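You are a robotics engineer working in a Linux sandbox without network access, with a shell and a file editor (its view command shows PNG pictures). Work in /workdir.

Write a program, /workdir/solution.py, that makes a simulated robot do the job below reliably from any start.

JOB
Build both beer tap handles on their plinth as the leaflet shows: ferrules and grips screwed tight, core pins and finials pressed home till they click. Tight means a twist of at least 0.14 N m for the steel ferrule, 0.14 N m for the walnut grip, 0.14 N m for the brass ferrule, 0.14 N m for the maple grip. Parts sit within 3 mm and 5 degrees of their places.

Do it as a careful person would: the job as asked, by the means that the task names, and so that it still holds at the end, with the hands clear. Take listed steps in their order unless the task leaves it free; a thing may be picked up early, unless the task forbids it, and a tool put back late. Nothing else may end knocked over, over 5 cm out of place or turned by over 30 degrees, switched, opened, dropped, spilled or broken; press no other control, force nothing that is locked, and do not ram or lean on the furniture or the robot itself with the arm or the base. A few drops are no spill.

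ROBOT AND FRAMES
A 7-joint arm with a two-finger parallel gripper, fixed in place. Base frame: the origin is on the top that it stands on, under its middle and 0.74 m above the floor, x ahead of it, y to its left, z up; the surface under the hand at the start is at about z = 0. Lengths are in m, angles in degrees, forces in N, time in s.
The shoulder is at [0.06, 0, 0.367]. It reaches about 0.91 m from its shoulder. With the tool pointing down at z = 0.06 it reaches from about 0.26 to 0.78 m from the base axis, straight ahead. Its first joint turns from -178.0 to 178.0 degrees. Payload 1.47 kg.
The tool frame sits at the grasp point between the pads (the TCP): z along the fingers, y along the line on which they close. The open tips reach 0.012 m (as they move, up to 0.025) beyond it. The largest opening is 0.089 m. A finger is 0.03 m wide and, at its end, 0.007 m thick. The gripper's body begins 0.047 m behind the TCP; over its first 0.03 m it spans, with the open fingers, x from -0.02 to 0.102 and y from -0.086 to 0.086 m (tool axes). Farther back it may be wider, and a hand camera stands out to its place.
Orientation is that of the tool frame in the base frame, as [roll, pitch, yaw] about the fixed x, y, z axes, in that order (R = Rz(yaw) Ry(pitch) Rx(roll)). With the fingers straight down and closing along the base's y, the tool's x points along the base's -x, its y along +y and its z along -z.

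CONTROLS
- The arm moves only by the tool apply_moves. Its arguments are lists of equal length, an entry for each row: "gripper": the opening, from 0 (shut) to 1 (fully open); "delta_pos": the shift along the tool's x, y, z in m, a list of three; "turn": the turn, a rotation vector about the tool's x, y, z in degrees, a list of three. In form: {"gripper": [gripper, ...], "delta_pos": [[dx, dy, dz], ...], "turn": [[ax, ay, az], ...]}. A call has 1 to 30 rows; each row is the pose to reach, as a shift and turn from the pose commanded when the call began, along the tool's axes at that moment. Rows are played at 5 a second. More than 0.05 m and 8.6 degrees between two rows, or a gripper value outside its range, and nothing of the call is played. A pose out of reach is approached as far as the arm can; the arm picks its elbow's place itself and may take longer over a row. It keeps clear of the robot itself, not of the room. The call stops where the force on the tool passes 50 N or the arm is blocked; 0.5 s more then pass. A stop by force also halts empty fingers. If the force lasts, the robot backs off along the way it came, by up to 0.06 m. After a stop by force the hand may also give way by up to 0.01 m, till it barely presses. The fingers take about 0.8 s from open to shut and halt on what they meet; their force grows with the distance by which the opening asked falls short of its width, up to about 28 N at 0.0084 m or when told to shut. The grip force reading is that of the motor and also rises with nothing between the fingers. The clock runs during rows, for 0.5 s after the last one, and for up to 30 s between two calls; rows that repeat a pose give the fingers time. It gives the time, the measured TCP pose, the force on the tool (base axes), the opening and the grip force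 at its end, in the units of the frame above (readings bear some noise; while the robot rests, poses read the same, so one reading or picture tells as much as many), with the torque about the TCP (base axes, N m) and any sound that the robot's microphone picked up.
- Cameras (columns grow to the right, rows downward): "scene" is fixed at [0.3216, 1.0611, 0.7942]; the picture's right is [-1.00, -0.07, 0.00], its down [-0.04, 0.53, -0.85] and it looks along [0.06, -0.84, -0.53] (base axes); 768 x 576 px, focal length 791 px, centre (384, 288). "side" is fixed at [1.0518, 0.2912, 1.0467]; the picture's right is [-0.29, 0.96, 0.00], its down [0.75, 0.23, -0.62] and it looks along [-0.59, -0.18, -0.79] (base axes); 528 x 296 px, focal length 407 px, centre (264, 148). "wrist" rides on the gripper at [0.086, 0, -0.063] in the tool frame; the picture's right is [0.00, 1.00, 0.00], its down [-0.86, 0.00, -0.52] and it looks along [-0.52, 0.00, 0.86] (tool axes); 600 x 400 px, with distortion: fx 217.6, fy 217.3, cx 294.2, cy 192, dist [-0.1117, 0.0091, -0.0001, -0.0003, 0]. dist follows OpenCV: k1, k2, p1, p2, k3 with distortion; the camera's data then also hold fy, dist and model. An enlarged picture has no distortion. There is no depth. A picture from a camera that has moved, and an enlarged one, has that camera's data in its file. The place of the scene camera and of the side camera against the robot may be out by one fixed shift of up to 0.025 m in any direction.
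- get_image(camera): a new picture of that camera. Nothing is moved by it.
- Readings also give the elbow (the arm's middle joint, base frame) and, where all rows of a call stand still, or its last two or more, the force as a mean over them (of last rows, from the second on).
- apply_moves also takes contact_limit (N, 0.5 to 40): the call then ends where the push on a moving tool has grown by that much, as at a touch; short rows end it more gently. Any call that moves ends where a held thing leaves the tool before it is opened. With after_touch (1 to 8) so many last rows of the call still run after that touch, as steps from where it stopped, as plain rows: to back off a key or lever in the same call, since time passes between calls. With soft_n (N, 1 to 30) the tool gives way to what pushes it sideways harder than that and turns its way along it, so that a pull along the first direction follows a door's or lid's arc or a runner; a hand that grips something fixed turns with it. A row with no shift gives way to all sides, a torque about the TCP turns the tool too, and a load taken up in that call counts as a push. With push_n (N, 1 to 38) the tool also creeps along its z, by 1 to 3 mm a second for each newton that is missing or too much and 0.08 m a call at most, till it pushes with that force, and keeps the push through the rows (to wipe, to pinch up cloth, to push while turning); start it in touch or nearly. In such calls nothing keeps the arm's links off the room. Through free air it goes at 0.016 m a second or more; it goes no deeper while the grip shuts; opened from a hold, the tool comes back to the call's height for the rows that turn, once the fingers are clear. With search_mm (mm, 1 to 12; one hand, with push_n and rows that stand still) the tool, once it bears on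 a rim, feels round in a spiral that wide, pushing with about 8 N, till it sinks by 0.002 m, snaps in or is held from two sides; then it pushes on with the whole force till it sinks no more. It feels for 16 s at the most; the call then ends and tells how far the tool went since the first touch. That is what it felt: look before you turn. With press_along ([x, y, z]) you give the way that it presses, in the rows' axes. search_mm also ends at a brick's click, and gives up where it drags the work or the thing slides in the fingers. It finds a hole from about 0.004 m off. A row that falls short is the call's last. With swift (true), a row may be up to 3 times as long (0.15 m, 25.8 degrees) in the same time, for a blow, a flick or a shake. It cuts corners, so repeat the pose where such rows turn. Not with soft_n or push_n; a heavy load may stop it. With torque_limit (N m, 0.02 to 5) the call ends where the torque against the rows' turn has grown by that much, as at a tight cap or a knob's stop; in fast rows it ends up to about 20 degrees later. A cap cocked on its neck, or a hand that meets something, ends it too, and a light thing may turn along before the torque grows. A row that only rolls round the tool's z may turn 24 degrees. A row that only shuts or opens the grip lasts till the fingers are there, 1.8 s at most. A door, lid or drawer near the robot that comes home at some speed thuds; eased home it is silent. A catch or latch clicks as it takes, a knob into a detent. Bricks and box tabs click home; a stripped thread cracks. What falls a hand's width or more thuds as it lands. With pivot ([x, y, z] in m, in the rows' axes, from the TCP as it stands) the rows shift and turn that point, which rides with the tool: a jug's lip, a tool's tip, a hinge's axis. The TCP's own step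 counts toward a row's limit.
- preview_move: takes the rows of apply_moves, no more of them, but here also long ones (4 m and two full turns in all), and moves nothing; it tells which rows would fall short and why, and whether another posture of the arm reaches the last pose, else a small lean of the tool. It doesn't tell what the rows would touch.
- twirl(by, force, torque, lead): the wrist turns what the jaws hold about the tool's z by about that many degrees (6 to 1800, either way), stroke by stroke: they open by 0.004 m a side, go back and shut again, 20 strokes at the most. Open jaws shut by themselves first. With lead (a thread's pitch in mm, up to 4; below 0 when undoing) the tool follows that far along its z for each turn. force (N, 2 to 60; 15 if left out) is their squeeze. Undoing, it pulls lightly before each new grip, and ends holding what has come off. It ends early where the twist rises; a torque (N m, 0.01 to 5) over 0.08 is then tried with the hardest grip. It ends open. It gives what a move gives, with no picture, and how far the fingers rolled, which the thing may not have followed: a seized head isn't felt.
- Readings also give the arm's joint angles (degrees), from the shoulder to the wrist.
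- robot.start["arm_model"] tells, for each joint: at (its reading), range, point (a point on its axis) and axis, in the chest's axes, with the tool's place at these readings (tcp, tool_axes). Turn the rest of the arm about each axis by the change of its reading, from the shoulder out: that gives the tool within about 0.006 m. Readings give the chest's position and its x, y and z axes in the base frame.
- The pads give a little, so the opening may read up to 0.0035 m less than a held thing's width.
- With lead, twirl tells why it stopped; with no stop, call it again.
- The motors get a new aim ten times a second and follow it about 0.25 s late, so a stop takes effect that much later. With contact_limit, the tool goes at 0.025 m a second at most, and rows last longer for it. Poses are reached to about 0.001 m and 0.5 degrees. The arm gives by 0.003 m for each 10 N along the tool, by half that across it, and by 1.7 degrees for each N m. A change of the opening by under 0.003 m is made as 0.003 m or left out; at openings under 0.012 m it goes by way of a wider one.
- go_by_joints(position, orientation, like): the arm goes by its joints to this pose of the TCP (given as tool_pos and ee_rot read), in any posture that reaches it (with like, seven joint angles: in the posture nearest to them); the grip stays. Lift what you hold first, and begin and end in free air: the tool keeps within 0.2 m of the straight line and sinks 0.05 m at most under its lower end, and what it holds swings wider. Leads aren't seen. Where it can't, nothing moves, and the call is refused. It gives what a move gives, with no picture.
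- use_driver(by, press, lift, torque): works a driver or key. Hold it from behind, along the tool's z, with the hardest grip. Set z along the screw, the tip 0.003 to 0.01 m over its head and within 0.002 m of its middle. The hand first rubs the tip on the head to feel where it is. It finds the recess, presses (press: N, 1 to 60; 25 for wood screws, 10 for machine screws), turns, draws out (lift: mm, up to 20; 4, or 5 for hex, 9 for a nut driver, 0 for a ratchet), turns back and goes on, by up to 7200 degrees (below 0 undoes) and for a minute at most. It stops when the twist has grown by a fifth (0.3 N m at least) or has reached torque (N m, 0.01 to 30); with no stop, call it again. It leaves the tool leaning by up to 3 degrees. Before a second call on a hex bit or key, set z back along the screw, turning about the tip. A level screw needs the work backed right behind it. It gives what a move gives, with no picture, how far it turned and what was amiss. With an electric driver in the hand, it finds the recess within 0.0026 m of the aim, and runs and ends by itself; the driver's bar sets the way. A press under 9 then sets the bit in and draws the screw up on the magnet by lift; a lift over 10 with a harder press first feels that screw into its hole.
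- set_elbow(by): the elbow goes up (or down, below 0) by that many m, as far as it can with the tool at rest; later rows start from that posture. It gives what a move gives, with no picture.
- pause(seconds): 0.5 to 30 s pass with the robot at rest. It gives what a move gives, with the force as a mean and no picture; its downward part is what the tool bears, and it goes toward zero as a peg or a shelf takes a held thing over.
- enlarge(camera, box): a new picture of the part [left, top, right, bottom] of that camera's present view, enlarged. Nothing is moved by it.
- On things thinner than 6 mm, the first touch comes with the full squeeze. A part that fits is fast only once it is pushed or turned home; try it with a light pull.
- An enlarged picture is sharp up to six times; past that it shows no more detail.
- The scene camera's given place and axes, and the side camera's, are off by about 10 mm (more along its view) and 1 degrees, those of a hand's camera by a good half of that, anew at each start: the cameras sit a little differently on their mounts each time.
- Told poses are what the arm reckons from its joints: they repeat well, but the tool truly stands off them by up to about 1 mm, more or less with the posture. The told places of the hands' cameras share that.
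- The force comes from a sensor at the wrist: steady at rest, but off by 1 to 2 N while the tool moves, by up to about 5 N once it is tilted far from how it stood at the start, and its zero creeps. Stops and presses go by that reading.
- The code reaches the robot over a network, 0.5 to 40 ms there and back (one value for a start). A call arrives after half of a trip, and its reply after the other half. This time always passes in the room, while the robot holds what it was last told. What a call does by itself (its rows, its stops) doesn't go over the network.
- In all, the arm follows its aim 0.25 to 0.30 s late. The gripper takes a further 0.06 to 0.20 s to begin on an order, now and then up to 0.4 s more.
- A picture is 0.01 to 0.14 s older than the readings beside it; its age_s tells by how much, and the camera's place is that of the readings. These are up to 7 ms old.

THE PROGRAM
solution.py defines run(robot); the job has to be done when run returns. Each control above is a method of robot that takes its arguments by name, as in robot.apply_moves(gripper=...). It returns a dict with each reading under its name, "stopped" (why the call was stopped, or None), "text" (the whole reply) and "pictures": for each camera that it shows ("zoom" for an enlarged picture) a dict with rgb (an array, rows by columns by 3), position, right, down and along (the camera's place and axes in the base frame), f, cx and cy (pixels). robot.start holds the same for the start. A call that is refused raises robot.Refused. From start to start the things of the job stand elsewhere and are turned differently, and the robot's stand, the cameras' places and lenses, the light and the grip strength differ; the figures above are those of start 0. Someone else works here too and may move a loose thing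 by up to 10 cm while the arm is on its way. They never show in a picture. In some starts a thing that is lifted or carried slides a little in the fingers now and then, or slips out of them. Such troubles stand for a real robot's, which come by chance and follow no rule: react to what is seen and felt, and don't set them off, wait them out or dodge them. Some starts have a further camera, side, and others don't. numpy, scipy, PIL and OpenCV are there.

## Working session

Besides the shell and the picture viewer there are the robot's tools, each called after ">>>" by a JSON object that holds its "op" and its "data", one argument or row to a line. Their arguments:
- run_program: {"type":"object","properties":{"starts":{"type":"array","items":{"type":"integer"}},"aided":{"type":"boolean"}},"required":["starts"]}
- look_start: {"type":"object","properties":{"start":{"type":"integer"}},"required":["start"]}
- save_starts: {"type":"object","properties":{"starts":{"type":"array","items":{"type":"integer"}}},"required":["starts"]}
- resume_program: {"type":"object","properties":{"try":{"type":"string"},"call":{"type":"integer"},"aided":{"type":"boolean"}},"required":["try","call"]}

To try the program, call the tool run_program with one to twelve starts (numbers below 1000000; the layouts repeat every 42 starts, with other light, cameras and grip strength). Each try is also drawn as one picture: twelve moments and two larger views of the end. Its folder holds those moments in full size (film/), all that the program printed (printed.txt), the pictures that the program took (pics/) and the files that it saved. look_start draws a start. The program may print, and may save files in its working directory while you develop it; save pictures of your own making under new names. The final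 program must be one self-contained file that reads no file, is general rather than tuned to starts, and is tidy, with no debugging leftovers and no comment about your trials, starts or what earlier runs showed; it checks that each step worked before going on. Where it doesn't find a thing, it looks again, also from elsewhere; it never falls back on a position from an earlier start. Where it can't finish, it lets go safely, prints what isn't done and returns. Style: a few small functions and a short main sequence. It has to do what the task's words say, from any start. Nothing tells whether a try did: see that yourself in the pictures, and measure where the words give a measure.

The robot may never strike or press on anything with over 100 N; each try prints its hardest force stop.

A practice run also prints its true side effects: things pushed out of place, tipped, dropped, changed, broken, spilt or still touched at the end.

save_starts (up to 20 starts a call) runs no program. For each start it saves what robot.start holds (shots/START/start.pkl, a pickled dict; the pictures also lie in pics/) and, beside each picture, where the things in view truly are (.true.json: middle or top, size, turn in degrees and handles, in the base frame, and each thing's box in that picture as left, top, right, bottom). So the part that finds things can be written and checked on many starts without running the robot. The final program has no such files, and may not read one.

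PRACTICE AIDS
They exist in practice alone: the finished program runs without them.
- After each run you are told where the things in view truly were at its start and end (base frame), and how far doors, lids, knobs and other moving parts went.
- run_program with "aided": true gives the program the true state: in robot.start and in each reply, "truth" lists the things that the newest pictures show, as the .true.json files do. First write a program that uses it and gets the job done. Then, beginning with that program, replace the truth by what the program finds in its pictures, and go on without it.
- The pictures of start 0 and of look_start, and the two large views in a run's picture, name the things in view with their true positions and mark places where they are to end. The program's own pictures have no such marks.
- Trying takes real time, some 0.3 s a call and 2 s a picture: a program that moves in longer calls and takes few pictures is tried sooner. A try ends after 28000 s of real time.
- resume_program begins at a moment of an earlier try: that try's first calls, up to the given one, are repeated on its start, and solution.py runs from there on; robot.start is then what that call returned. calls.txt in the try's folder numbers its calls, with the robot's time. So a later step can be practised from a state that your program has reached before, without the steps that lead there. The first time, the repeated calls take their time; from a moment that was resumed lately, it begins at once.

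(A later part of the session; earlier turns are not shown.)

```bash
cd /workdir; cat src/k_grasp.py src/l_build.py
```

```text
# ---------------------------------------------------------------- taking a part and setting it down

SPARE, HOVER, LIFT = 0.016, 0.045, 0.03
Hold = collections.namedtuple("Hold", "held opening width fits")


def pitch_of(held):
    """The tilt of the hand at which the held thing is upright."""
    return np.degrees(np.arctan2(held.axis[0], -held.axis[2]))


def setting_down(held, width):
    """Cost, tilt of the hand and height of the TCP with which to let go of a part: upright if possible, else lying."""
    shape, tilts = held.shape, np.arange(-25, 66, 2.5)
    rotations, boxes = down(0, tilts), hand_boxes(width + SPARE, width)
    leans = angle(rotations @ held.axis, Z)
    leans = np.minimum(leans, 180 - leans) if shape.two_faced else leans
    touching = shape.rest(rotations @ held.rotation) - rotations[:, 2] @ held.place
    lowest = 0.002 - np.min(rotations[:, 2] @ box_corners(boxes).T - np.repeat(boxes[:, 6], 8), axis=1)
    toppled = 4 + abs(leans - (100 if shape is BALL else 90)) / 15
    costs = np.where(leans < shape.lean, (leans / (shape.lean + 1)) ** 2, toppled) + (tilts / 100) ** 2
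    costs += np.maximum(lowest - touching, 0) / 0.003
    best = costs.argmin()
    return costs[best], tilts[best], max(touching[best], lowest[best])


@functools.cache
def holds(name, upright):
    """For each attitude of the part in the hand, the ways to hold it so, with their costs."""
    shape, found = PARTS[name].shape, []
    grips = [(down(0, pitch).T, 2 * shape.radius, shape.waist, pitch) for pitch in np.arange(-180, 180, 7.5)]
    grips.append((down(0, 90).T, 2 * shape.radius, 0, 90) if shape is PIN else (turn(X, 90), shape.length, 0, 90))
    for attitude, width, waist, pitch in grips:
        fits = -15 <= pitch < 90 if shape is PIN else upright and -15 <= pitch <= 30
        ways = []
        for aside, deep in grid(span(0.008, 0.004), [0.013, 0.009, 0.006, 0.003]):
            place = np.array([aside, 0, tip_reach(width) - deep]) - waist * attitude[:, 2]
            held = Thing(name, shape, place, attitude)
            if held.at(shape.point)[:, 2].min() > -0.033:
                cost = (abs(pitch) / 30 if fits else 1 + setting_down(held, width)[0]) + 50 * abs(aside) + 0.003 / deep
                ways += [(cost + 30 * (SPARE - spare), Hold(held, width + spare, width, fits)) for spare in (SPARE, 0.008)]
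        found.append((attitude, ways))
    return found


def awkwardness(place, rotation):
    lean, roll = lean_and_roll(place, rotation)
    return (norm(lean) / 90) ** 2 + 0.7 * (roll / 180) ** 2 + 3 * rotation[2, 1] ** 2


def grasp_frames(thing):
    """Frames of the part to plan in: with either end up if both are alike, and as if upright if it only leans."""
    tilt = angle(thing.axis, Z)
    frame = turn(Z, heading(thing.axis)) @ turn(Y, tilt)
    for frame in [frame, frame @ turn(X, 180)][:1 + thing.shape.two_faced]:
        tilt = angle(frame[:, 2], Z)
        yield frame, tilt < 8, 0
        if 8 <= tilt < 35:
            yield np.eye(3), False, 2


def grasps(job, thing):
    """Routes to grip the part and lift it, the best first."""
    room, routes = job.room(thing.name), []
    for (frame, upright, doubt), spin in itertools.product(grasp_frames(thing), turn(Z, np.arange(0, 360, 12))):
        for attitude, ways in holds(thing.name, upright):
            rotation = frame @ spin @ attitude.T
            if rotation[2, 2] < -0.42 and rotation[2, 0] > -0.6 and abs(rotation[2, 1]) < 0.65:
                extra, path = doubt + awkwardness(thing.place, rotation), (-HOVER * rotation[:, 2], 0, LIFT * Z)
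                for cost, hold in ways:
                    place = thing.place - rotation @ hold.held.place
                    routes.append(Route(cost + extra, [(place + shift, rotation) for shift in path], hold))
    return by_cost(routes, lambda route: crowding(room, route.poses, hand_boxes(*route.choice[1:3]), 0.007))


def still_there(job, thing):
    """Whether a picture from where the hand is shows the part as it was measured."""
    seen = Thing(thing.name, thing.shape, thing.place, thing.rotation, STANDING[:2])
    fit([seen], [job.arm.picture(thing.place, 0.02 + thing.shape.length / 2)], [3, 3, 2, 2, 1.5, 1.5, 1])
    return seen.score > 0.25 and norm(seen.place - thing.place) < 0.003


def close_on(job, pose, hold):
    """Feel down to the pose, shut the fingers and check that they have the part."""
    arm, start = job.arm, job.arm.pose
    arm.grip(hold.opening)
    arm.move(*pose, step=0.003, contact_limit=4)
    if norm(arm.place - pose[0]) < 0.004:
        arm.grip(0)
    if arm.opening > 0 or not -0.005 < arm.width - hold.width < 0.003:
        arm.grip(hold.opening)
        arm.move(*start, step=0.02)
        raise Trouble("the fingers did not get it")
    job.held = copy.copy(hold.held)
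    job.held.place = job.held.place + (pose[0] - arm.place) @ arm.rotation * [1, 0, 1]


def take(job, name):
    """Pick the part up; returns whether it is held so that it can be fitted."""
    arm, doubted = job.arm, []
    while len(doubted) < 3:
        thing = find(job, name)
        if thing.shape is BALL:
            thing = job.things[name] = turned_ball(job, thing)
        arm.opening = 2 * thing.shape.radius + SPARE
        _, (hover, grasp, lifted), hold = enter(job, grasps(job, thing))
        job.left_at[name] = job.things.pop(name).place
        if still_there(job, thing) or any(norm(thing.place - place) < 0.003 for place in doubted):
            close_on(job, grasp, hold)
            arm.follow(line(arm.pose, lifted, 0.01) + line(lifted, (hover[0] + LIFT * Z, hover[1]), 0.025))
            return hold.fits
        doubted.append(thing.place)
    raise Trouble("it is not where it was seen")


def let_go(job):
    """Open the fingers and lift them clear."""
    arm = job.arm
    if job.held is not None:
        job.left_at[job.held.name] = np.minimum(arm.place + arm.rotation @ job.held.place, [9, 9, 0.025])
    job.held = None
    arm.grip(min(arm.width + SPARE, OPEN))
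    arm.move(arm.place + 0.06 * Z, step=0.02)


def free_spots(job, room):
    """Places on the bare bench with their costs: best in easy reach, far from things and walls."""
    spots = job.things["plinth"].at(grid(span(0.45, 0.03), np.arange(-0.3, 0.22, 0.03), [0]))
    radii = norm((spots - SHOULDER)[:, :2], axis=1)
    clear = cKDTree(room.points[:, :2]).query(spots[:, :2])[0]
    walls = np.array([room.wall_gap(spot[None]) for spot in spots])
    costs = 3 * abs(radii - 0.45) - 10 * np.minimum(clear, 0.13) - 10 * np.minimum(walls, 0.28)
    costs += norm(spots - job.arm.place, axis=1) + job.chance.uniform(0, 0.3, len(spots))
    good = (radii > 0.3) & (radii < 0.62) & (clear > 0.055)
    return zip(spots[good], costs[good])


def set_down(job):
    """Put the held part on a free spot, upright if the grip allows."""
    arm, room, held, routes = job.arm, job.room(), job.held, []
    _, tilt, height = setting_down(held, arm.width)
    boxes = hand_boxes(arm.width + SPARE, arm.width)
    for (spot, cost), roll in itertools.product(free_spots(job, room), span(120, 30)):
        rotation = down(polar(spot)[0] + roll, tilt)
        place = spot - rotation @ held.place * [1, 1, 0] + height * Z
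        cost += ((abs(roll) - abs(tilt)) / 120) ** 2 - (rotation @ held.axis) @ level(polar(spot)[0])
        routes.append(Route(cost, [(place + 0.035 * Z, rotation), (place, rotation)]))
    route = enter(job, by_cost(routes, lambda route: crowding(room, route.poses, boxes, 0.02)))
    arm.move(route.poses[1][0] - MM * Z, step=0.002, contact_limit=3)
    let_go(job)


# ---------------------------------------------------------------- fitting a part to its handle

TWIST = 0.22


def on_axis(job, part, foot):
    """Where the part's middle is when its foot is at this height on the handle."""
    return job.studs[part.handle] + (foot + part.shape.length / 2) * Z


def below(job, part):
    return [PARTS[name] for name in job.mounted if PARTS[name].handle == part.handle]


def handle_top(job, part):
    return max([STUD_TOP] + [other.home + other.shape.length for other in below(job, part)])


def holding_at(job, part, held, foot, yaw):
    """The tool pose that has the held part upright on the handle's axis, its foot at this height."""
    rotation = down(yaw, pitch_of(held))
    return on_axis(job, part, foot) - rotation @ held.place, rotation


def held_foot(job):
    return (job.arm.place + job.arm.rotation @ job.held.place)[2] - job.held.shape.length / 2


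def enter_handle(job, part, held, feet):
    """Go to the first of these heights over the handle, turned so that there is room at all of them; returns the yaw."""
    room = job.room(part.name, "plinth", *(other.name for other in below(job, part)))
    boxes, bearing = hand_boxes(2 * part.shape.radius + SPARE, 2 * part.shape.radius), polar(job.studs[part.handle])[0]
    routes = [Route((roll / 150) ** 2, [holding_at(job, part, held, foot, bearing + roll) for foot in feet], bearing + roll)
              for roll in span(165, 15)]
    return enter(job, by_cost(routes, lambda route: crowding(room, route.poses, boxes, 0.02))).choice


def seat(job, part):
    """Thread the held part onto the stud or pin, or into the bore, and lower it as far as it slides."""
    arm, top = job.arm, handle_top(job, part)
    rests = part.home + part.travel
    lowest = max(rests, top - 0.042 - job.held.place[2] - part.shape.length / 2)
    yaw = enter_handle(job, part, job.held, [top + 0.015, lowest])
    arm.move(*holding_at(job, part, job.held, top - 0.007, yaw), step=0.0015, contact_limit=3)
    if held_foot(job) > top - 0.004:
        arm.follow([arm.pose] * 2, push_n=4, search_mm=5, press_along=(-Z @ arm.rotation).tolist())
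    if held_foot(job) > top - 0.003:
        raise Trouble("it does not go on")
    job.things[part.name] = Thing(part.name, part.shape, on_axis(job, part, rests), np.eye(3))
    arm.move(*holding_at(job, part, job.held, held_foot(job), yaw))
    arm.move(*holding_at(job, part, job.held, lowest, yaw), step=0.002 if lowest > top - 0.02 else 0.004, contact_limit=4)


def regrip(job, part, foot):
    """Grip the part that is on the handle, with the fingers round the handle's axis."""
    shape = part.shape
    width, deep = 2 * shape.radius, min(0.013, shape.waist + shape.length / 2 - 0.004)
    held = Thing(part.name, shape, (tip_reach(width) - deep + shape.waist) * Z, down(0).T)
    job.arm.opening = width + SPARE
    yaw = enter_handle(job, part, held, [max(foot + HOVER, handle_top(job, part) + 0.01), foot])
    close_on(job, holding_at(job, part, held, foot, yaw), Hold(held, width + SPARE, width, True))


def screw(job, part):
    """Turn the gripped part till the twist is well over what counts as tight."""
    arm = job.arm
    job.held = None
    for _ in range(4):
        stopped = arm.call("twirl", by=1800, force=15, torque=TWIST, lead=1.5)["stopped"]
        arm.opening = arm.width
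        if stopped:
            break
    if "twist" not in str(stopped):
        raise Trouble("it does not come tight")


def press(job, part):
    """Push the gripped part down in small steps, each put back on the handle's axis, till it clicks; then ease off."""
    arm, push = job.arm, 0
    yaw, idle = heading(arm.rotation[:, 1]) + 90, arm.state["force"][2]

    def step(rise):
        return arm.move(*holding_at(job, part, job.held, held_foot(job) + rise, yaw))["force"][2] - idle

    for _ in range(20):
        if not arm.clicks and push < 34 and held_foot(job) > part.home - 0.006:
            push = step(-1.2 * MM)
    for _ in range(8):
        if push > 1.5:
            push = step(min(0.3 * push, 2) * MM)
    step(0)
    if not arm.clicks:
        raise Trouble("it did not click")


def seen_on_handle(job, part):
    """The part as pictures show it on the handle, or None."""
    home, shape = on_axis(job, part, part.home), part.shape
    views = look(job, home, 0.03 + shape.length / 2, 3, home[2] + 0.25, 35)
    rises = np.arange(-0.002, handle_top(job, part) - part.home + 0.003, 0.0015)
    places = home - shape.length / 2 * Z + grid(span(0.0045, 0.0015), span(0.0045, 0.0015), rises)
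    thing = measured(part.name, views, best_poses(shape, views, [np.eye(3)], places, MM)[0][1], np.eye(3), STANDING)
    thing.merit = merit(job, thing, views)
    return thing if thing.merit > 0.35 else None


def fetch(job, part):
    """End with the part in the hand, its foot pointing away from it; a lying part is stood up first."""
    for _ in range(6):
        if take(job, part.name):
            return
        set_down(job)
    raise Trouble("it does not stand up")


def fasten(job, part):
    if part.fixing == "screw":
        screw(job, part)
    elif part.fixing == "press":
        press(job, part)
    job.fastened.add(part.name)


def free_hand(job, part):
    """After trouble: set down a part that is still carried, and let go of one that is on the handle."""
    if job.held is not None and job.arm.width > 0.003 and part.name not in job.things:
        with contextlib.suppress(Trouble):
            return set_down(job)
    let_go(job)


def put_on(job, part):
    """Bring the part from the bench onto its handle; it ends gripped so that it can be fastened."""
    job.fastened.discard(part.name)
    fetch(job, part)
    job.arm.clicks = 0
    seat(job, part)
    if part.fixing == "screw" or part.fixing and abs(pitch_of(job.held)) > 31:
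        let_go(job)
        regrip(job, part, part.home + part.travel)


def mount(job, part):
    """Put the part on its handle, and go on till pictures show it in its place."""
    seen = None
    for _ in range(8):
        try:
            if seen:
                regrip(job, part, seen.place[2] - part.shape.length / 2)
            else:
                put_on(job, part)
            fasten(job, part)
            let_go(job)
        except Trouble as trouble:
            print(f"{part.name}: {trouble}; trying again")
            free_hand(job, part)
        seen = seen_on_handle(job, part)
        if seen:
            job.things[part.name] = seen
            if part.name in job.fastened and norm(seen.place - on_axis(job, part, part.home)) < 0.0025:
                return job.mounted.append(part.name)
        elif part.name in job.things and norm((job.things[part.name].place - job.studs[part.handle])[:2]) < 0.01:
            del job.things[part.name]
    raise Trouble(f"the {part.name} could not be fitted")


def run(robot):
    job = Job(robot)
    try:
        overview, views = find_plinth(job)
        find_fixtures(job, overview + views)
        calibrate(job, views)
        tell_studs(job, views)
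        take_stock(job, 1, 20)
        for part in PARTS.values():
            mount(job, part)
        print("Both tap handles are built.")
    except (Trouble, robot.Refused) as trouble:
        print(f"Stopped: {trouble}. Not done:", ", ".join(name for name in PARTS if name not in job.mounted))
    with contextlib.suppress(Trouble):
        job.arm.move(*raised(job.arm.pose, 0.35))
```

```bash
cd /workdir; cat dev/ed.py dev/mk.py dev/ev.py dev/trace.py dev/lib.py dev/p5.py dev/h1.py dev/truth.py; ls runs | tail -20
```

```text
def sub(f,a,b):
    f='/workdir/src/'+f+'.py'; s=open(f).read(); assert s.count(a)==1,(f,a,s.count(a)); open(f,'w').write(s.replace(a,b))
def fn(f,name,new):
    "replace a top-level function"
    import re
    f='/workdir/src/'+f+'.py'; s=open(f).read()
    m=re.search(r'^(@[^\n]*\n)?def '+name+r'\(.*?(?=\n\n\n\S|\n\Z)',s,re.S|re.M); assert m,(f,name)
    open(f,'w').write(s[:m.start()]+new.strip('\n')+s[m.end():] if new.strip() else s[:m.start()]+s[m.end()+3:])
import sys,glob,pickle,ast
modes={str(pickle.load(open(f'/workdir/shots/{a.split("=")[0]}/start.pkl','rb'))['tool_pos']):a.split('=',1)[1] for a in sys.argv[1:]}
s=''.join(open(f).read() for f in sorted(glob.glob('/workdir/src/[a-z]_*.py')))+open('/workdir/dev/trace.py').read().replace('{}#MODES',repr(modes))
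ast.parse(s); open('/workdir/solution.py','w').write(s); print(len(s.split('\n')),modes)
import sys,glob,re
"anomalies of a batch"
for f in sorted(glob.glob(f'/workdir/runs/{sys.argv[1]}_start*/events.txt'),key=lambda f:int(re.search(r'start(\d+)',f)[1])):
    if sys.argv[2:] and re.search(r'start(\d+)',f)[1] not in sys.argv[2:]: continue
    L=open(f).read().split('\n'); print('==',f.split('/')[-2],'done',sum(' DONE ' in l for l in L),'grasps',sum(' grasp ' in l for l in L),'searches',sum(' search ' in l for l in L),L[-2][:60]); k=0
    for l in L:
        l=re.sub(r'; hardest press[^;]*','',re.sub(r' +',' ',l))
        m=re.search(r'on handle off \[(.*?)\].* m (\S+)',l)
        odd=m and (max(abs(float(x)) for x in m[1].split())>1.6 or float(m[2])<.5)
        m=re.search(r'inspect.* tilt (\d+) .* m (\S+) err \[(.*?)\] tt (\d+)',l)
        odd=odd or m and float(m[2])>.4 and (max(abs(float(x)) for x in m[3].split())>3.5 or min(abs(int(m[1])-int(m[4])),abs(180-int(m[1])-int(m[4])))>12) and 'finial:' not in l
        if odd or re.search(r'TROUBLE|NOT|CRASH|Error|MODE|DROP|! (?!seat apply_moves search)|missing \[.+\]|REFUSED|File ',l):
            k+=1
            if k<=int(__import__('os').environ.get('N',14)): print('  ',l[:175])
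    if k>14: print('   ...',k)


# ---- dev only: log calls and pictures
import pickle, time, os, sys, traceback
_LOG=open('log.txt','w'); _EV=open('events.txt','w'); _TRUTH={}; _N=[0]; _T0=time.process_time(); _JOB=[None]; _CLK=[0]
_TN={'steel pin':'steel core pin','brass pin':'brass core pin','barrel':'wooden barrel','hop cone':'wooden hop cone'}
np.set_printoptions(precision=4,suppress=True,linewidth=200)
def say(*a): print(*a,file=_LOG,flush=True)
def ev(*a): say('##',*a); print(_N[0],*a,file=_EV,flush=True)
def _stack():
    f,o=sys._getframe(2),[]
    while f:
        if f.f_code.co_name in _NAMES: o.append(f.f_code.co_name)
        f=f.f_back
    return o
_NAMES={'find_plinth','calibrate','survey_views','inspect','still_there','look_in_hand','seen_on_handle','close_on','take','set_down','seat','screw','press','let_go','regrip','look','turned_ball','final_check','nudge','tighten','centre'}
class Spy:
    def __init__(s,r): s.r=r; s.start=r.start; s.Refused=r.Refused; s.note(r.start); s.last=r.start
    def note(s,r):
        for t in r.get('truth') or []: _TRUTH[t['name']]=t
    def __getattr__(s,c):
        def f(**k):
            _N[0]+=1; st=_stack(); tag='/'.join(x for x in st[::-1] if x!='look' or c!='enlarge')
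            try: r=getattr(s.r,c)(**k)
            except s.Refused as e: (say if c=='go_by_joints' else ev)(tag,c,'REFUSED',str(e)[:150]); raise
            s.note(r)
            extra=[l for l in r['text'].split('\n') if l.split(':')[0] not in("joints allow a turn about the tool's z of",'stops so far','mean force','clock','tool_pos','ee_rot','force','ft_torque','grip_width','grasp_force','joint angles','elbow','chest position','chest axes') and not l.startswith('truth')]
            extra=' ; '.join(extra).replace('the force on the tool changed by as much as was asked','contact').split('; the commanded')[0][:300]
            if c=='enlarge':
                j=_JOB[0]; pic=r['pictures']['zoom']
                rec=dict(tag=tag,n=_N[0],pic=dict(pic,rgb=cv2.imencode('.png',pic['rgb'])[1]),state={a:b for a,b in s.last.items() if a in('tool_pos','ee_rot','grip_width')},truth=r.get('truth'),mount=j.arm.mount.copy(),things={n:(t.place,t.rotation) for n,t in j.things.items()},held=j.held and (j.held.name,j.held.place,j.held.rotation),mounted=list(j.mounted),grey=j.grey,studs=j.studs)
                with open('pics.pkl','ab') as fh: pickle.dump(rec,fh)
                say(_N[0],'enlarge',tag)
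            elif c=='preview_move':
                if r.get('would fall short'): say(_N[0],tag,'PREVIEW',r['would fall short'][:200])
            else:
                s.last=r; _CLK[0]=r['clock']
                say(_N[0],tag,c.replace('apply_moves','mv%d'%len(k.get('gripper',[]))),{a:b for a,b in k.items() if a not in('gripper','delta_pos','turn','press_along','position','like','orientation')} or '','t',r['clock'],r['tool_pos'],r['ee_rot'],'F',r['force'],'Tz',r['ft_torque'][2],'q',np.round(r['joint angles']).astype(int).tolist(),'w',r['grip_width'],'|',extra)
                if 'passed its limit' in extra or 'blocked' in extra or 'thud' in extra or 'crack' in extra or 'left' in extra or 'leant' in extra or 'search_mm' in k or ('short' in extra and 'look' not in st): ev('  !',tag,c,'search' if 'search_mm' in k else '',extra[:170])
            return r
        return f
def _err(t):
    u=_TRUTH.get(_TN.get(t.name,t.name))
    return f"{t.name} at {np.round(t.place*1000,1)} tilt {angle(t.axis,Z):.0f} sc {t.score:.2f} m {getattr(t,'merit',0):.2f}"+(f" err {np.round((t.place-u['centre'])*1000,1)} tt {u['tilt']}" if u else '')
def _wrap(name,show):
    g=globals()
    if name not in g: return
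    f=g[name]
    def w(*a,**k):
        try: r=f(*a,**k)
        except Trouble as e: ev('TROUBLE in',name,e); raise
        s=show(r,*a,**k)
        if s: ev(s)
        return r
    g[name]=w
def _route(r,job,*a):
    if isinstance(r.choice,Hold):
        h=r.choice; p,R=r.poses[1]
        return f'grasp {h.held.name} cost {r.cost:.1f} fits {int(h.fits)} pitch {pitch_of(h.held):.0f} w {h.width*1000:.0f}+{(h.opening-h.width)*1000:.0f} tilt {np.degrees(np.arcsin(R[2,0])):.0f} side {np.degrees(np.arcsin(R[2,1])):.0f} roll {lean_and_roll(p,R)[1]:.0f} in hand {np.round(h.held.place*1000)}'
_wrap('inspect',lambda r,job,n,spot:f'inspect {n}: '+_err(r))
_wrap('enter',_route)
_wrap('still_there',lambda r,job,t:None if r else 'NOT still there '+t.name)
_wrap('close_on',lambda r,job,p,h:None)
_wrap('take_stock',lambda r,job,*a:f'stock taken t={_CLK[0]} missing {[n for n in PARTS if n not in job.things]}')
_wrap('tell_studs',lambda r,job,v:f'studs {job.studs} mount {job.arm.mount}')
_wrap('set_down',lambda r,job:f'set down {job.left_at and list(job.left_at.values())[-1]} tool {job.arm.state["ee_rot"]}')
_wrap('seat',lambda r,job,p:f'seated {p.name} foot {held_foot(job)*1000:.1f}')
_wrap('turned_ball',lambda r,job,b:f'ball axis {np.round(r.axis,2)} heading {heading(r.axis):.0f} '+_err(r)+f" yaw {_TRUTH.get(r.name,{}).get('yaw')}")
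_wrap('screw',lambda r,job,p:f'screwed z {job.arm.place[2]*1000:.1f}')
_wrap('press',lambda r,job,p:f'pressed foot {held_foot(job)*1000:.1f}')
_wrap('seen_on_handle',lambda r,job,p:'NOT seen on handle' if r is None else f'on handle off {np.round((r.place-on_axis(job,p,p.home))*1000,1)} '+_err(r))
_wrap('mount',lambda r,job,p:f'DONE {p.name} t={_CLK[0]}')
_Job=Job
def Job(robot): _JOB[0]=_Job(robot); return _JOB[0]
_run=run
def run(robot):
    _mode=_MODES.get(str(robot.start['tool_pos']))
    if _mode: ev('MODE',_mode); exec('_'+_mode)
    try: _run(Spy(robot))
    except Exception: ev('CRASH',traceback.format_exc()); print('CRASH')
    import resource; ev('END mem',resource.getrusage(0).ru_maxrss//1000,'cpu',round(time.process_time()-_T0),'t',_CLK[0])

_MODES={}#MODES
def _ball():
    def m(job,part):
        if part.name!='steel finial': return
        rng=np.random.default_rng(1)
        for k in range(14):
            try:
                fits=take(job,part.name)
                sd=setting_down
                if fits:
                    t=rng.choice([35,50,65,65]); globals()['setting_down']=lambda h,w:(0,t,0.019); ev('tilting',t)
                try: set_down(job)
                finally: globals()['setting_down']=sd
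            except Trouble as e: free_hand(job,part)
    globals()['mount']=m
def _drop(*names):
    eh=enter_handle; left=list(names)
    def e(job,part,held,feet):
        if job.held is not None and part.name in left:
            left.remove(part.name); a=job.arm; rng=np.random.default_rng(len(left)+_N[0])
            go_to(job,[raised((a.place+rng.uniform(.1,.7)*(job.studs[part.handle]-a.place)*[1,1,0],a.rotation),.17 if part.shape is not PIN else .23)])
            ev('DROPPING',part.name,a.place); a.grip(a.width+.01); a.grip(0); raise Trouble('dropped on purpose')
        return eh(job,part,held,feet)
    globals()['enter_handle']=e
import sys,glob,os; sys.path[:0]=['/workdir','/workdir/dev']
exec(compile(''.join(open(f).read() for f in sorted(glob.glob('/workdir/src/[a-z]_*.py'))),'/workdir/v/all.py','exec'))
open('/workdir/v/all.py','w').write(''.join(open(f).read() for f in sorted(glob.glob('/workdir/src/[a-z]_*.py'))))
from data import load,pics
from mont import mont
import pickle,time
np.set_printoptions(precision=4,suppress=True,linewidth=200)
def mkviews(L,mount,tags):
    V=[]
    for l in L:
        if l['tag'] in tags and 'dist' not in l['pic']:
            v=View(l['pic'],mount); v.rgb=l['pic']['rgb']; v.l=l; V.append(v)
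    return V
def draw(v,things,slip=np.zeros(2),s=2,crop=None,txt=''):
    im=cv2.resize(v.rgb[...,::-1],None,fx=s,fy=s,interpolation=cv2.INTER_CUBIC)
    for t in things:
        p,n,sil=v.outline(t.shape,t.rotation,t.place)
        for (x,y),q in zip((v.project(p)+slip*v.f+.5)*s-.5,sil):
            if abs(x)<1e4 and abs(y)<1e4: cv2.circle(im,(int(x*8),int(y*8)),8 if s>1.2 else 4,(0,255,0) if q else (255,0,255),-1,cv2.LINE_AA,3)
    if crop:
        c=(v.project(things[0].place)+.5)*s; h=crop/v.pixel_size(things[0].place)*s
        im=cv2.warpAffine(im,np.array([[200/h,0,200-c[0]*200/h],[0,200/h,200-c[1]*200/h]]),(400,400))
    cv2.putText(im,txt,(4,16),0,.55,(0,255,255),1,cv2.LINE_AA)
    return im
RUNS=['013_start5','015_start15','015_start27']+[f'016_start{i}' for i in (0,1,6,7,13,21,28,29)]
def state(run): return pickle.load(open(f'/workdir/runs/{run}/state.pkl','rb'))
SH={'steel ferrule':FERRULE,'brass ferrule':FERRULE,'walnut grip':GRIP,'maple grip':GRIP,'steel core pin':PIN,'brass core pin':PIN,'red collar':WIDE_COLLAR,'black collar':WIDE_COLLAR,'white collar':SLIM_COLLAR,'blue collar':SLIM_COLLAR,'wooden barrel':BARREL,'wooden hop cone':HOP_CONE,'steel finial':BALL,'brass finial':ACORN}

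TN={'steel pin':'steel core pin','brass pin':'brass core pin','barrel':'wooden barrel','hop cone':'wooden hop cone'}
tn=lambda n:TN.get(n,n)
class FakeJob(Job):
    def __init__(s,things):
        s.held=None; s.grey=np.zeros(3); s.built=[]
        sh={'stand':STAND,'plinth':PLINTH,'steel rack':RACK,'brass rack':RACK,'leaflet':LEAFLET,'leaflet foot':LEAFLET_FOOT}
        s.things={n:Thing(n,sh[n] if n in sh else PARTS[n].shape,*v) for n,v in things.items()}
from lib import *
def last(run,name,nmax=9999,k=3,tag='inspect'):
    "the last inspection views that show the part near their middle"
    A=[l for l in pics(run) if tag in l['tag'] and l['n']<=nmax]; out=[]
    for l in A[::-1]:
        u=[u for u in l['truth'] or [] if u['name']==tn(name)]
        if u:
            v=mkviews([l],l['mount'].copy(),[l['tag']])[0]; P=np.array(u[0]['centre'])
            if norm(v.project(P)-v.size/2)<110: v.P=P; v.u=u[0]; out.append(v)
        if len(out)==k: break
    return out
def crop(v,P,h,n=300):
    px=v.project(P); h=h/v.pixel_size(P); s=n/2/h
    return cv2.warpAffine(v.rgb[...,::-1],np.array([[s,0,n/2-px[0]*s],[0,s,n/2-px[1]*s]]),(n,n),flags=cv2.INTER_CUBIC)
if __name__=='__main__':
    ims=[crop(v,v.P,.08,400) for v in last('023_start14','maple grip')]+[crop(v,v.P,.07,400) for v in last('023_start9','brass ferrule',450)]
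    mont(ims,3,'v/a.png')
from lib import *
from multiprocessing import Pool
def desc(r):
    h=r.choice; p,R=r.poses[1]; lean,roll=lean_and_roll(p,R)
    c,t,z=setting_down(h.held,h.width)
    return f'cost {r.cost:.2f} fits {int(h.fits)} pitch {pitch_of(h.held):.0f} w {h.width*1000:.0f}+{(h.opening-h.width)*1000:.0f} tilt {np.degrees(np.arcsin(R[2,0])):.0f} side {np.degrees(np.arcsin(R[2,1])):.0f} roll {roll:.0f} place {np.round(h.held.place*1000)}'+('' if h.fits else f' down: c {c:.2f} t {t} z {z*1000:.0f}')
def one(run):
    job=FakeJob(pickle.load(open(f'runs/{run}/scene.pkl','rb'))); out=[]
    for n in PARTS:
        t0=time.process_time(); t=job.things[n]; r=next(grasps(job,t),None)
        if r is None or r.cost>1.0: out.append(f'{run[4:]:8} {n:14} tilt {angle(t.axis,Z):3.0f} r {polar(t.place)[1]:.2f} {time.process_time()-t0:.1f}s '+(desc(r) if r else 'NONE'))
        del job.things[n]
    return '\n'.join(out)
if __name__=='__main__':
    for o in Pool(2).imap(one,sys.argv[1:] or RUNS): print(o,flush=True)
import json,glob,numpy as np
def T(i):
    d={}
    for f in glob.glob(f'/workdir/shots/{i%42}/pics/*.true.json')+glob.glob(f'/workdir/shots/{i%42+42}/pics/*.true.json'):
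        for t in json.load(open(f))['things']: d[t['name']]=t
    return d
017_start0
017_start9
018_start9
019_start9
020_start9
021_start0
021_start9
022_start0
022_start1
022_start13
022_start15
022_start6
022_start9
023_start0
023_start13
023_start14
023_start15
023_start6
023_start7
023_start9
```

```bash
cd /workdir; python3 dev/ev.py 023 6; grep -n "seat\|regrip\|let_go" runs/023_start6/log.txt | head -20 | cut -c1-260
```

```text
== 023_start6 done 1 grasps 4 searches 0 341 END mem 311 cpu 120 t 567.7
   276 TROUBLE in enter no way to get the hand there
   284 on handle off [0.1 0.4 4. ] brass ferrule at [ 235.8 -126.2 46.4] tilt 0 sc 0.73 m 0.70 err [-1.2 0.8 -1.6] tt 0
   284 TROUBLE in enter no way to get the hand there
   292 on handle off [ 0.4 -0.2 4.6] brass ferrule at [ 236.1 -126.8 47. ] tilt 0 sc 0.73 m 0.67 err [-0.9 0.2 -1. ] tt 0
   292 TROUBLE in enter no way to get the hand there
   300 on handle off [0.5 0.3 4.1] brass ferrule at [ 236.2 -126.3 46.5] tilt 0 sc 0.73 m 0.71 err [-0.8 0.7 -1.5] tt 0
   300 TROUBLE in enter no way to get the hand there
   308 on handle off [0.3 0.1 4.2] brass ferrule at [ 236. -126.5 46.6] tilt 0 sc 0.71 m 0.65 err [-1. 0.5 -1.4] tt 0
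   308 TROUBLE in enter no way to get the hand there
   316 on handle off [ 0.4 -0.4 4.7] brass ferrule at [ 236.1 -127. 47.1] tilt 0 sc 0.74 m 0.72 err [-0.9 -0. -0.9] tt 0
   316 TROUBLE in enter no way to get the hand there
   324 on handle off [0.2 0.2 3.9] brass ferrule at [ 235.9 -126.4 46.3] tilt 0 sc 0.70 m 0.64 err [-1.1 0.6 -1.7] tt 0
   324 TROUBLE in enter no way to get the hand there
   332 on handle off [0.5 0.3 4.1] brass ferrule at [ 236.2 -126.3 46.5] tilt 0 sc 0.74 m 0.72 err [-0.8 0.7 -1.5] tt 0
   ... 17
209:196 set_down/let_go mv1  t 312.2 [0.3141, 0.3583, 0.0284] [-179.6, -55.3, 85.3] F [-0.3, -0.2, -0.7] Tz -0.03 q [26, 62, 2, 138, -48, -66, -19] w 0.0423 | 
210:197 set_down/let_go mv4  t 313.6 [0.3139, 0.3581, 0.0879] [-179.6, -55.2, 85.2] F [-0.3, -0.7, -1.1] Tz -0.04 q [25, 49, 2, 146, -51, -62, -15] w 0.0423 | 
228:213 seat mv1  t 333.9 [0.3147, 0.3706, 0.11] [-179.7, -0.2, 59.8] F [-0.2, -0.1, -1.3] Tz -0.01 q [54, 20, 1, 133, 0, 27, -4] w 0.0261 | 
229:214 seat go_by_joints  t 336.0 [0.3089, -0.0532, 0.1096] [179.9, 0.0, -12.1] F [0.0, -0.4, -1.2] Tz -0.01 q [-12, -8, 0, 172, 0, 16, 0] w 0.0261 | 
230:216 seat mv1  t 336.8 [0.3099, -0.0527, 0.0834] [179.9, 0.0, -12.0] F [-0.3, -0.1, -1.2] Tz 0.0 q [-12, 1, 0, 172, -1, 8, 1] w 0.0261 | 
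231:217 seat mv16 {'contact_limit': 3} t 340.5 [0.3102, -0.0532, 0.0632] [179.9, 0.0, -12.0] F [0.7, -0.9, -1.5] Tz 0.0 q [-12, 8, 0, 170, -1, 2, 1] w 0.0261 | stopped in row 16: contact
232:218 seat mv1  t 341.2 [0.3093, -0.0535, 0.0645] [-179.9, 0.1, -12.0] F [1.8, -1.3, -0.2] Tz -0.01 q [-13, 7, 1, 171, -1, 2, 0] w 0.0261 | 
233:219 seat mv3 {'contact_limit': 4} t 342.3 [0.3091, -0.0531, 0.0648] [-179.9, -0.1, -11.9] F [1.8, -0.5, 0.0] Tz 0.0 q [-13, 7, 1, 171, 0, 2, 0] w 0.0261 | stopped in row 3: contact
234:## seated steel ferrule foot 35.2
235:220 let_go mv1  t 343.5 [0.3083, -0.0526, 0.0648] [-179.9, -0.1, -12.0] F [0.0, 0.0, -0.3] Tz -0.01 q [-14, 7, 1, 171, 0, 2, 0] w 0.0423 | 
236:221 let_go mv4  t 344.9 [0.3081, -0.0528, 0.1245] [-179.8, -0.2, -11.9] F [0.5, -0.5, -0.2] Tz 0.0 q [-14, -13, 2, 173, 2, 20, -2] w 0.0423 | 
237:222 regrip mv1  t 345.6 [0.3077, -0.0528, 0.1397] [-179.8, -0.1, -12.0] F [0.0, -0.2, -0.4] Tz -0.01 q [-14, -18, 2, 172, 2, 26, -2] w 0.0423 | 
238:223 regrip go_by_joints  t 346.5 [0.3092, -0.0529, 0.14] [-179.9, 0.0, -11.9] F [-0.1, -0.4, -0.3] Tz -0.01 q [-12, -18, 0, 172, 0, 26, 0] w 0.0423 | 
239:225 regrip mv1  t 347.4 [0.3092, -0.0533, 0.1028] [-179.8, 0.0, -11.9] F [-0.2, -0.1, -0.1] Tz -0.01 q [-12, -6, 0, 172, 1, 14, -1] w 0.0423 | 
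240:226 regrip/close_on mv1  t 348.2 [0.3092, -0.0535, 0.1029] [-179.8, -0.1, -12.0] F [0.0, 0.1, -0.1] Tz -0.01 q [-12, -6, 0, 172, 1, 14, -1] w 0.0423 | 
241:227 regrip/close_on mv16 {'contact_limit': 4} t 351.9 [0.3097, -0.0535, 0.0573] [179.8, 0.2, -12.0] F [-0.3, -0.3, -0.1] Tz 0.0 q [-11, 10, -1, 170, -3, 0, 2] w 0.0423 | 
242:228 regrip/close_on mv1  t 353.1 [0.3097, -0.0535, 0.0573] [179.8, 0.2, -12.0] F [0.2, -0.5, 0.0] Tz 0.0 q [-12, 10, -1, 170, -3, 0, 2] w 0.0261 | 
245:230 let_go mv1  t 426.3 [0.3108, -0.0532, 0.0541] [-179.9, 0.0, -142.8] F [-0.1, -0.4, -0.2] Tz 0.02 q [18, 14, -15, 165, 59, 4, 88] w 0.0555 | 
246:231 let_go mv4  t 427.9 [0.3111, -0.0527, 0.1137] [-179.9, 0.1, -142.8] F [0.1, -0.2, -0.3] Tz 0.0 q [36, -14, -58, 170, -36, 21, 155] w 0.0555 | 
267:251 set_down/let_go mv1  t 463.0 [0.2961, 0.3786, 0.0274] [-179.3, -57.7, -4.7] F [-0.9, -0.6, -0.4] Tz 0.11 q [79, 43, 1, 126, -90, 58, 168] w 0.0423 | 
```

```bash
cd /workdir; python3 dev/ev.py 023 9; awk '$1>=372 && $1<=445' runs/023_start9/log.txt | cut -c1-250 | head -70
```

```text
== 023_start9 done 1 grasps 7 searches 0 1488 END mem 343 cpu 636 t 2185.2
   0 MODE drop('steel pin','brass pin','steel finial')
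   168 ! set_down apply_moves stopped in row 10: the held thing left the tool
   168 TROUBLE in enter it slipped
   168 TROUBLE in set_down it slipped
   176 NOT seen on handle
   261 ! take apply_moves stopped in row 5: the held thing left the tool
   269 NOT seen on handle
   413 TROUBLE in enter no way to get the hand there
   413 TROUBLE in set_down no way to get the hand there
   439 TROUBLE in enter no way to get the hand there
   439 TROUBLE in set_down no way to get the hand there
   440 ! let_go apply_moves heard: thud
   447 NOT seen on handle
   517 ! set_down apply_moves heard: thud ; stopped in row 13: the held thing left the tool
   ... 36
372 seen_on_handle/look go_by_joints  t 597.8 [0.4993, -0.0142, 0.2373] [-180.0, 4.8, -1.9] F [-0.9, -0.3, 0.2] Tz -0.01 q [8, 4, -10, 126, 1, 54, -1] w 0.0547 | 
373 enlarge seen_on_handle
374 seen_on_handle/look go_by_joints  t 599.5 [0.2756, -0.1364, 0.234] [-179.9, 2.8, -32.6] F [-0.1, -0.1, 0.2] Tz 0.0 q [-32, -35, -1, 164, 0, 54, 1] w 0.0547 | 
375 enlarge seen_on_handle
376 seen_on_handle/look go_by_joints  t 601.5 [0.2892, 0.1149, 0.2336] [179.9, 2.9, 26.5] F [-0.1, -0.6, 0.3] Tz 0.0 q [26, -34, 0, 163, 0, 54, 0] w 0.0547 | 
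377 enlarge seen_on_handle
378 take go_by_joints  t 606.5 [0.1014, -0.256, 0.1403] [-180.0, 22.1, 47.9] F [-0.9, -1.0, 0.7] Tz 0.01 q [-43, 6, -2, 158, 123, -26, 141] w 0.0547 | 
380 take mv2  t 608.3 [0.0998, -0.2467, 0.0732] [-179.9, 22.4, 48.7] F [-1.4, -1.1, 0.9] Tz 0.04 q [2, 30, -43, 157, 136, -3, 138] w 0.0415 | 
381 enlarge take/still_there
382 take/close_on mv1  t 609.1 [0.0996, -0.2465, 0.0735] [-179.9, 22.3, 48.6] F [-0.8, -1.6, 1.0] Tz -0.02 q [2, 30, -43, 157, 136, -3, 138] w 0.0415 | 
383 take/close_on mv15 {'contact_limit': 4} t 612.7 [0.0894, -0.2582, 0.0331] [-179.9, 22.3, 48.1] F [-0.7, -1.3, 0.7] Tz -0.01 q [-1, 43, -41, 153, 139, 7, 138] w 0.0415 | 
384 take/close_on mv1  t 614.4 [0.0896, -0.2581, 0.0331] [-179.9, 22.3, 48.1] F [-0.2, -1.5, 1.2] Tz -0.02 q [-1, 43, -41, 153, 139, 7, 138] w 0.0258 | 
385 take mv5  t 616.0 [0.0985, -0.2448, 0.1032] [-179.9, 22.2, 48.2] F [-0.6, -1.5, -0.5] Tz -0.02 q [2, 20, -46, 158, 134, -11, 136] w 0.0258 | 
386 set_down mv2  t 617.9 [0.1011, -0.2575, 0.1705] [180.0, 22.2, 48.1] F [-0.7, -1.3, -0.6] Tz -0.02 q [-2, 0, -47, 155, 133, -31, 126] w 0.0258 | 
388 set_down PREVIEW row 14, 17 (row 14: joint 7 at its end (1 is at the shoulder); short by 0.033 m and 282.0 degrees; another posture of the arm reaches the last pose)
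389 set_down mv1  t 618.9 [0.1011, -0.257, 0.2004] [180.0, 22.2, 48.2] F [-0.9, -1.5, -0.4] Tz -0.01 q [-2, -9, -46, 154, 132, -40, 124] w 0.0258 | 
391 set_down PREVIEW row 12, 13, 14, 15, 16, 17, 18 (row 12: joint 5, 7 at its end (1 is at the shoulder); short by 0.013 m and 98.0 degrees; another posture of the arm reaches the last pose)
393 set_down PREVIEW row 15, 18 (row 15: joint 7 at its end (1 is at the shoulder); short by 0.054 m and 292.0 degrees; another posture of the arm reaches the last pose)
395 set_down PREVIEW row 9, 10, 11, 12, 13, 14 (row 9: joint 5, 7 at its end (1 is at the shoulder); short by 0.017 m and 93.0 degrees; another posture of the arm reaches the last pose)
397 set_down PREVIEW row 16, 18 (row 16: joint 7 at its end (1 is at the shoulder); short by 0.034 m and 289.0 degrees; another posture of the arm reaches the last pose)
399 set_down PREVIEW row 23 (row 23: joint 7 at its end (1 is at the shoulder); short by 0.041 m and 284.0 degrees; another posture of the arm reaches the last pose)
401 set_down PREVIEW row 16, 20, 21, 22 (row 16: joint 7 at its end (1 is at the shoulder); short by 0.037 m and 283.0 degrees; another posture of the arm reaches the last pose)
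403 set_down PREVIEW row 22 (row 22: joint 7 at its end (1 is at the shoulder); short by 0.051 m and 298.0 degrees; another posture of the arm reaches the last pose)
405 set_down PREVIEW row 13, 14, 15, 16 (row 13: joint 5, 7 at its end (1 is at the shoulder); short by 0.004 m and 58.0 degrees; another posture of the arm reaches the last pose)
407 set_down PREVIEW row 15, 25 (row 15: joint 7 at its end (1 is at the shoulder); short by 0.036 m and 279.0 degrees; another posture of the arm reaches the last pose)
409 set_down PREVIEW row 13, 14, 15, 16, 17, 18, 19, 20, 21, 22 (row 13: joint 5, 7 at its end (1 is at the shoulder); short by 0.013 m and 113.0 degrees; another posture of the arm reaches the last pose)
411 set_down PREVIEW row 22, 27 (row 22: joint 7 at its end (1 is at the shoulder); short by 0.048 m and 286.0 degrees; another posture of the arm reaches the last pose)
413 set_down PREVIEW row 22, 30 (row 22: joint 7 at its end (1 is at the shoulder); short by 0.053 m and 288.0 degrees; another posture of the arm reaches the last pose)
415 set_down PREVIEW row 15, 18 (row 15: joint 7 at its end (1 is at the shoulder); short by 0.039 m and 288.0 degrees; another posture of the arm reaches the last pose)
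417 set_down PREVIEW row 15, 16, 17, 18, 19, 20, 21, 22 (row 15: joint 5, 7 at its end (1 is at the shoulder); short by 0.012 m and 101.0 degrees; another posture of the arm reaches the last pose)
419 set_down PREVIEW row 16, 18 (row 16: joint 7 at its end (1 is at the shoulder); short by 0.054 m and 283.0 degrees; another posture of the arm reaches the last pose)
421 set_down PREVIEW row 13, 14, 15, 16, 17, 18, 19, 20 (row 13: joint 5, 7 at its end (1 is at the shoulder); short by 0.012 m and 94.0 degrees; another posture of the arm reaches the last pose)
423 set_down PREVIEW row 16, 18 (row 16: joint 7 at its end (1 is at the shoulder); short by 0.034 m and 289.0 degrees; another posture of the arm reaches the last pose)
425 set_down PREVIEW row 22, 27 (row 22: joint 7 at its end (1 is at the shoulder); short by 0.048 m and 286.0 degrees; another posture of the arm reaches the last pose)
427 set_down PREVIEW row 15, 20 (row 15: joint 7 at its end (1 is at the shoulder); short by 0.04 m and 287.0 degrees; another posture of the arm reaches the last pose)
429 set_down PREVIEW row 12, 13, 14, 15, 16, 17, 18, 19 (row 12: joint 5, 7 at its end (1 is at the shoulder); short by 0.013 m and 101.0 degrees; another posture of the arm reaches the last pose)
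431 set_down PREVIEW row 15, 25 (row 15: joint 7 at its end (1 is at the shoulder); short by 0.036 m and 279.0 degrees; another posture of the arm reaches the last pose)
433 set_down PREVIEW row 13, 14, 15, 16, 17, 18, 19, 20, 21, 22 (row 13: joint 5, 7 at its end (1 is at the shoulder); short by 0.013 m and 113.0 degrees; another posture of the arm reaches the last pose)
435 set_down PREVIEW row 23 (row 23: joint 7 at its end (1 is at the shoulder); short by 0.043 m and 294.0 degrees; another posture of the arm reaches the last pose)
437 set_down PREVIEW row 13, 14, 15, 16 (row 13: joint 5, 7 at its end (1 is at the shoulder); short by 0.004 m and 58.0 degrees; another posture of the arm reaches the last pose)
439 set_down PREVIEW row 22 (row 22: joint 7 at its end (1 is at the shoulder); short by 0.038 m and 293.0 degrees; another posture of the arm reaches the last pose)
440 let_go mv1  t 626.2 [0.1011, -0.257, 0.2001] [180.0, 22.2, 48.2] F [-0.7, -1.5, 0.5] Tz -0.02 q [-2, -9, -46, 154, 132, -40, 124] w 0.0411 | heard: thud
441 let_go mv4  t 627.6 [0.101, -0.2567, 0.2599] [180.0, 22.1, 48.2] F [-1.2, -1.4, 0.5] Tz 0.0 q [-4, -21, -42, 150, 134, -55, 118] w 0.0411 | 
442 seen_on_handle/look go_by_joints  t 631.5 [0.2094, -0.2053, 0.2372] [-180.0, 4.8, -54.1] F [-0.2, 0.4, -0.2] Tz -0.01 q [-52, -34, -1, 162, -1, 57, 1] w 0.0411 | 
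443 enlarge seen_on_handle
444 seen_on_handle/look go_by_joints  t 633.6 [0.314, 0.0368, 0.2332] [179.9, 2.5, 8.2] F [-0.1, -0.2, 0.4] Tz 0.0 q [8, -35, 0, 164, 0, 54, 0] w 0.0411 | 
445 enlarge seen_on_handle
```

```bash
cd /workdir; grep -n "REFUSED" runs/023_start9/log.txt | cut -c1-260 | head -8; echo; cat runs/023_start*/log.txt | grep REFUSED | sed 's/[0-9.-]\+/N/g' | sort | uniq -c | sort -rn | head; echo; cat runs/023_start*/log.txt | grep -c "go_by_joints  t"
```

```text
10:find_plinth/look go_by_joints REFUSED it found no way there; nothing moved
40:survey_views/look go_by_joints REFUSED it found no way there; nothing moved
45:survey_views/look go_by_joints REFUSED it found no way there; nothing moved
67:inspect/look go_by_joints REFUSED it found no way there; nothing moved
181:set_down go_by_joints REFUSED it found no way there; nothing moved
222:take/survey_views/look go_by_joints REFUSED it found no way there; nothing moved
227:take/survey_views/look go_by_joints REFUSED it found no way there; nothing moved
257:set_down go_by_joints REFUSED it found no way there; nothing moved

     44 set_down go_by_joints REFUSED it found no way there; nothing moved
     26 take/inspect/look go_by_joints REFUSED it found no way there; nothing moved
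     25 take/survey_views/look go_by_joints REFUSED it found no way there; nothing moved
     17 inspect/look go_by_joints REFUSED it found no way there; nothing moved
     14 take/turned_ball/look go_by_joints REFUSED it found no way there; nothing moved
      7 survey_views/look go_by_joints REFUSED it found no way there; nothing moved
      6 seen_on_handle/look go_by_joints REFUSED it found no way there; nothing moved
      2 find_plinth/look go_by_joints REFUSED it found no way there; nothing moved

1749
```

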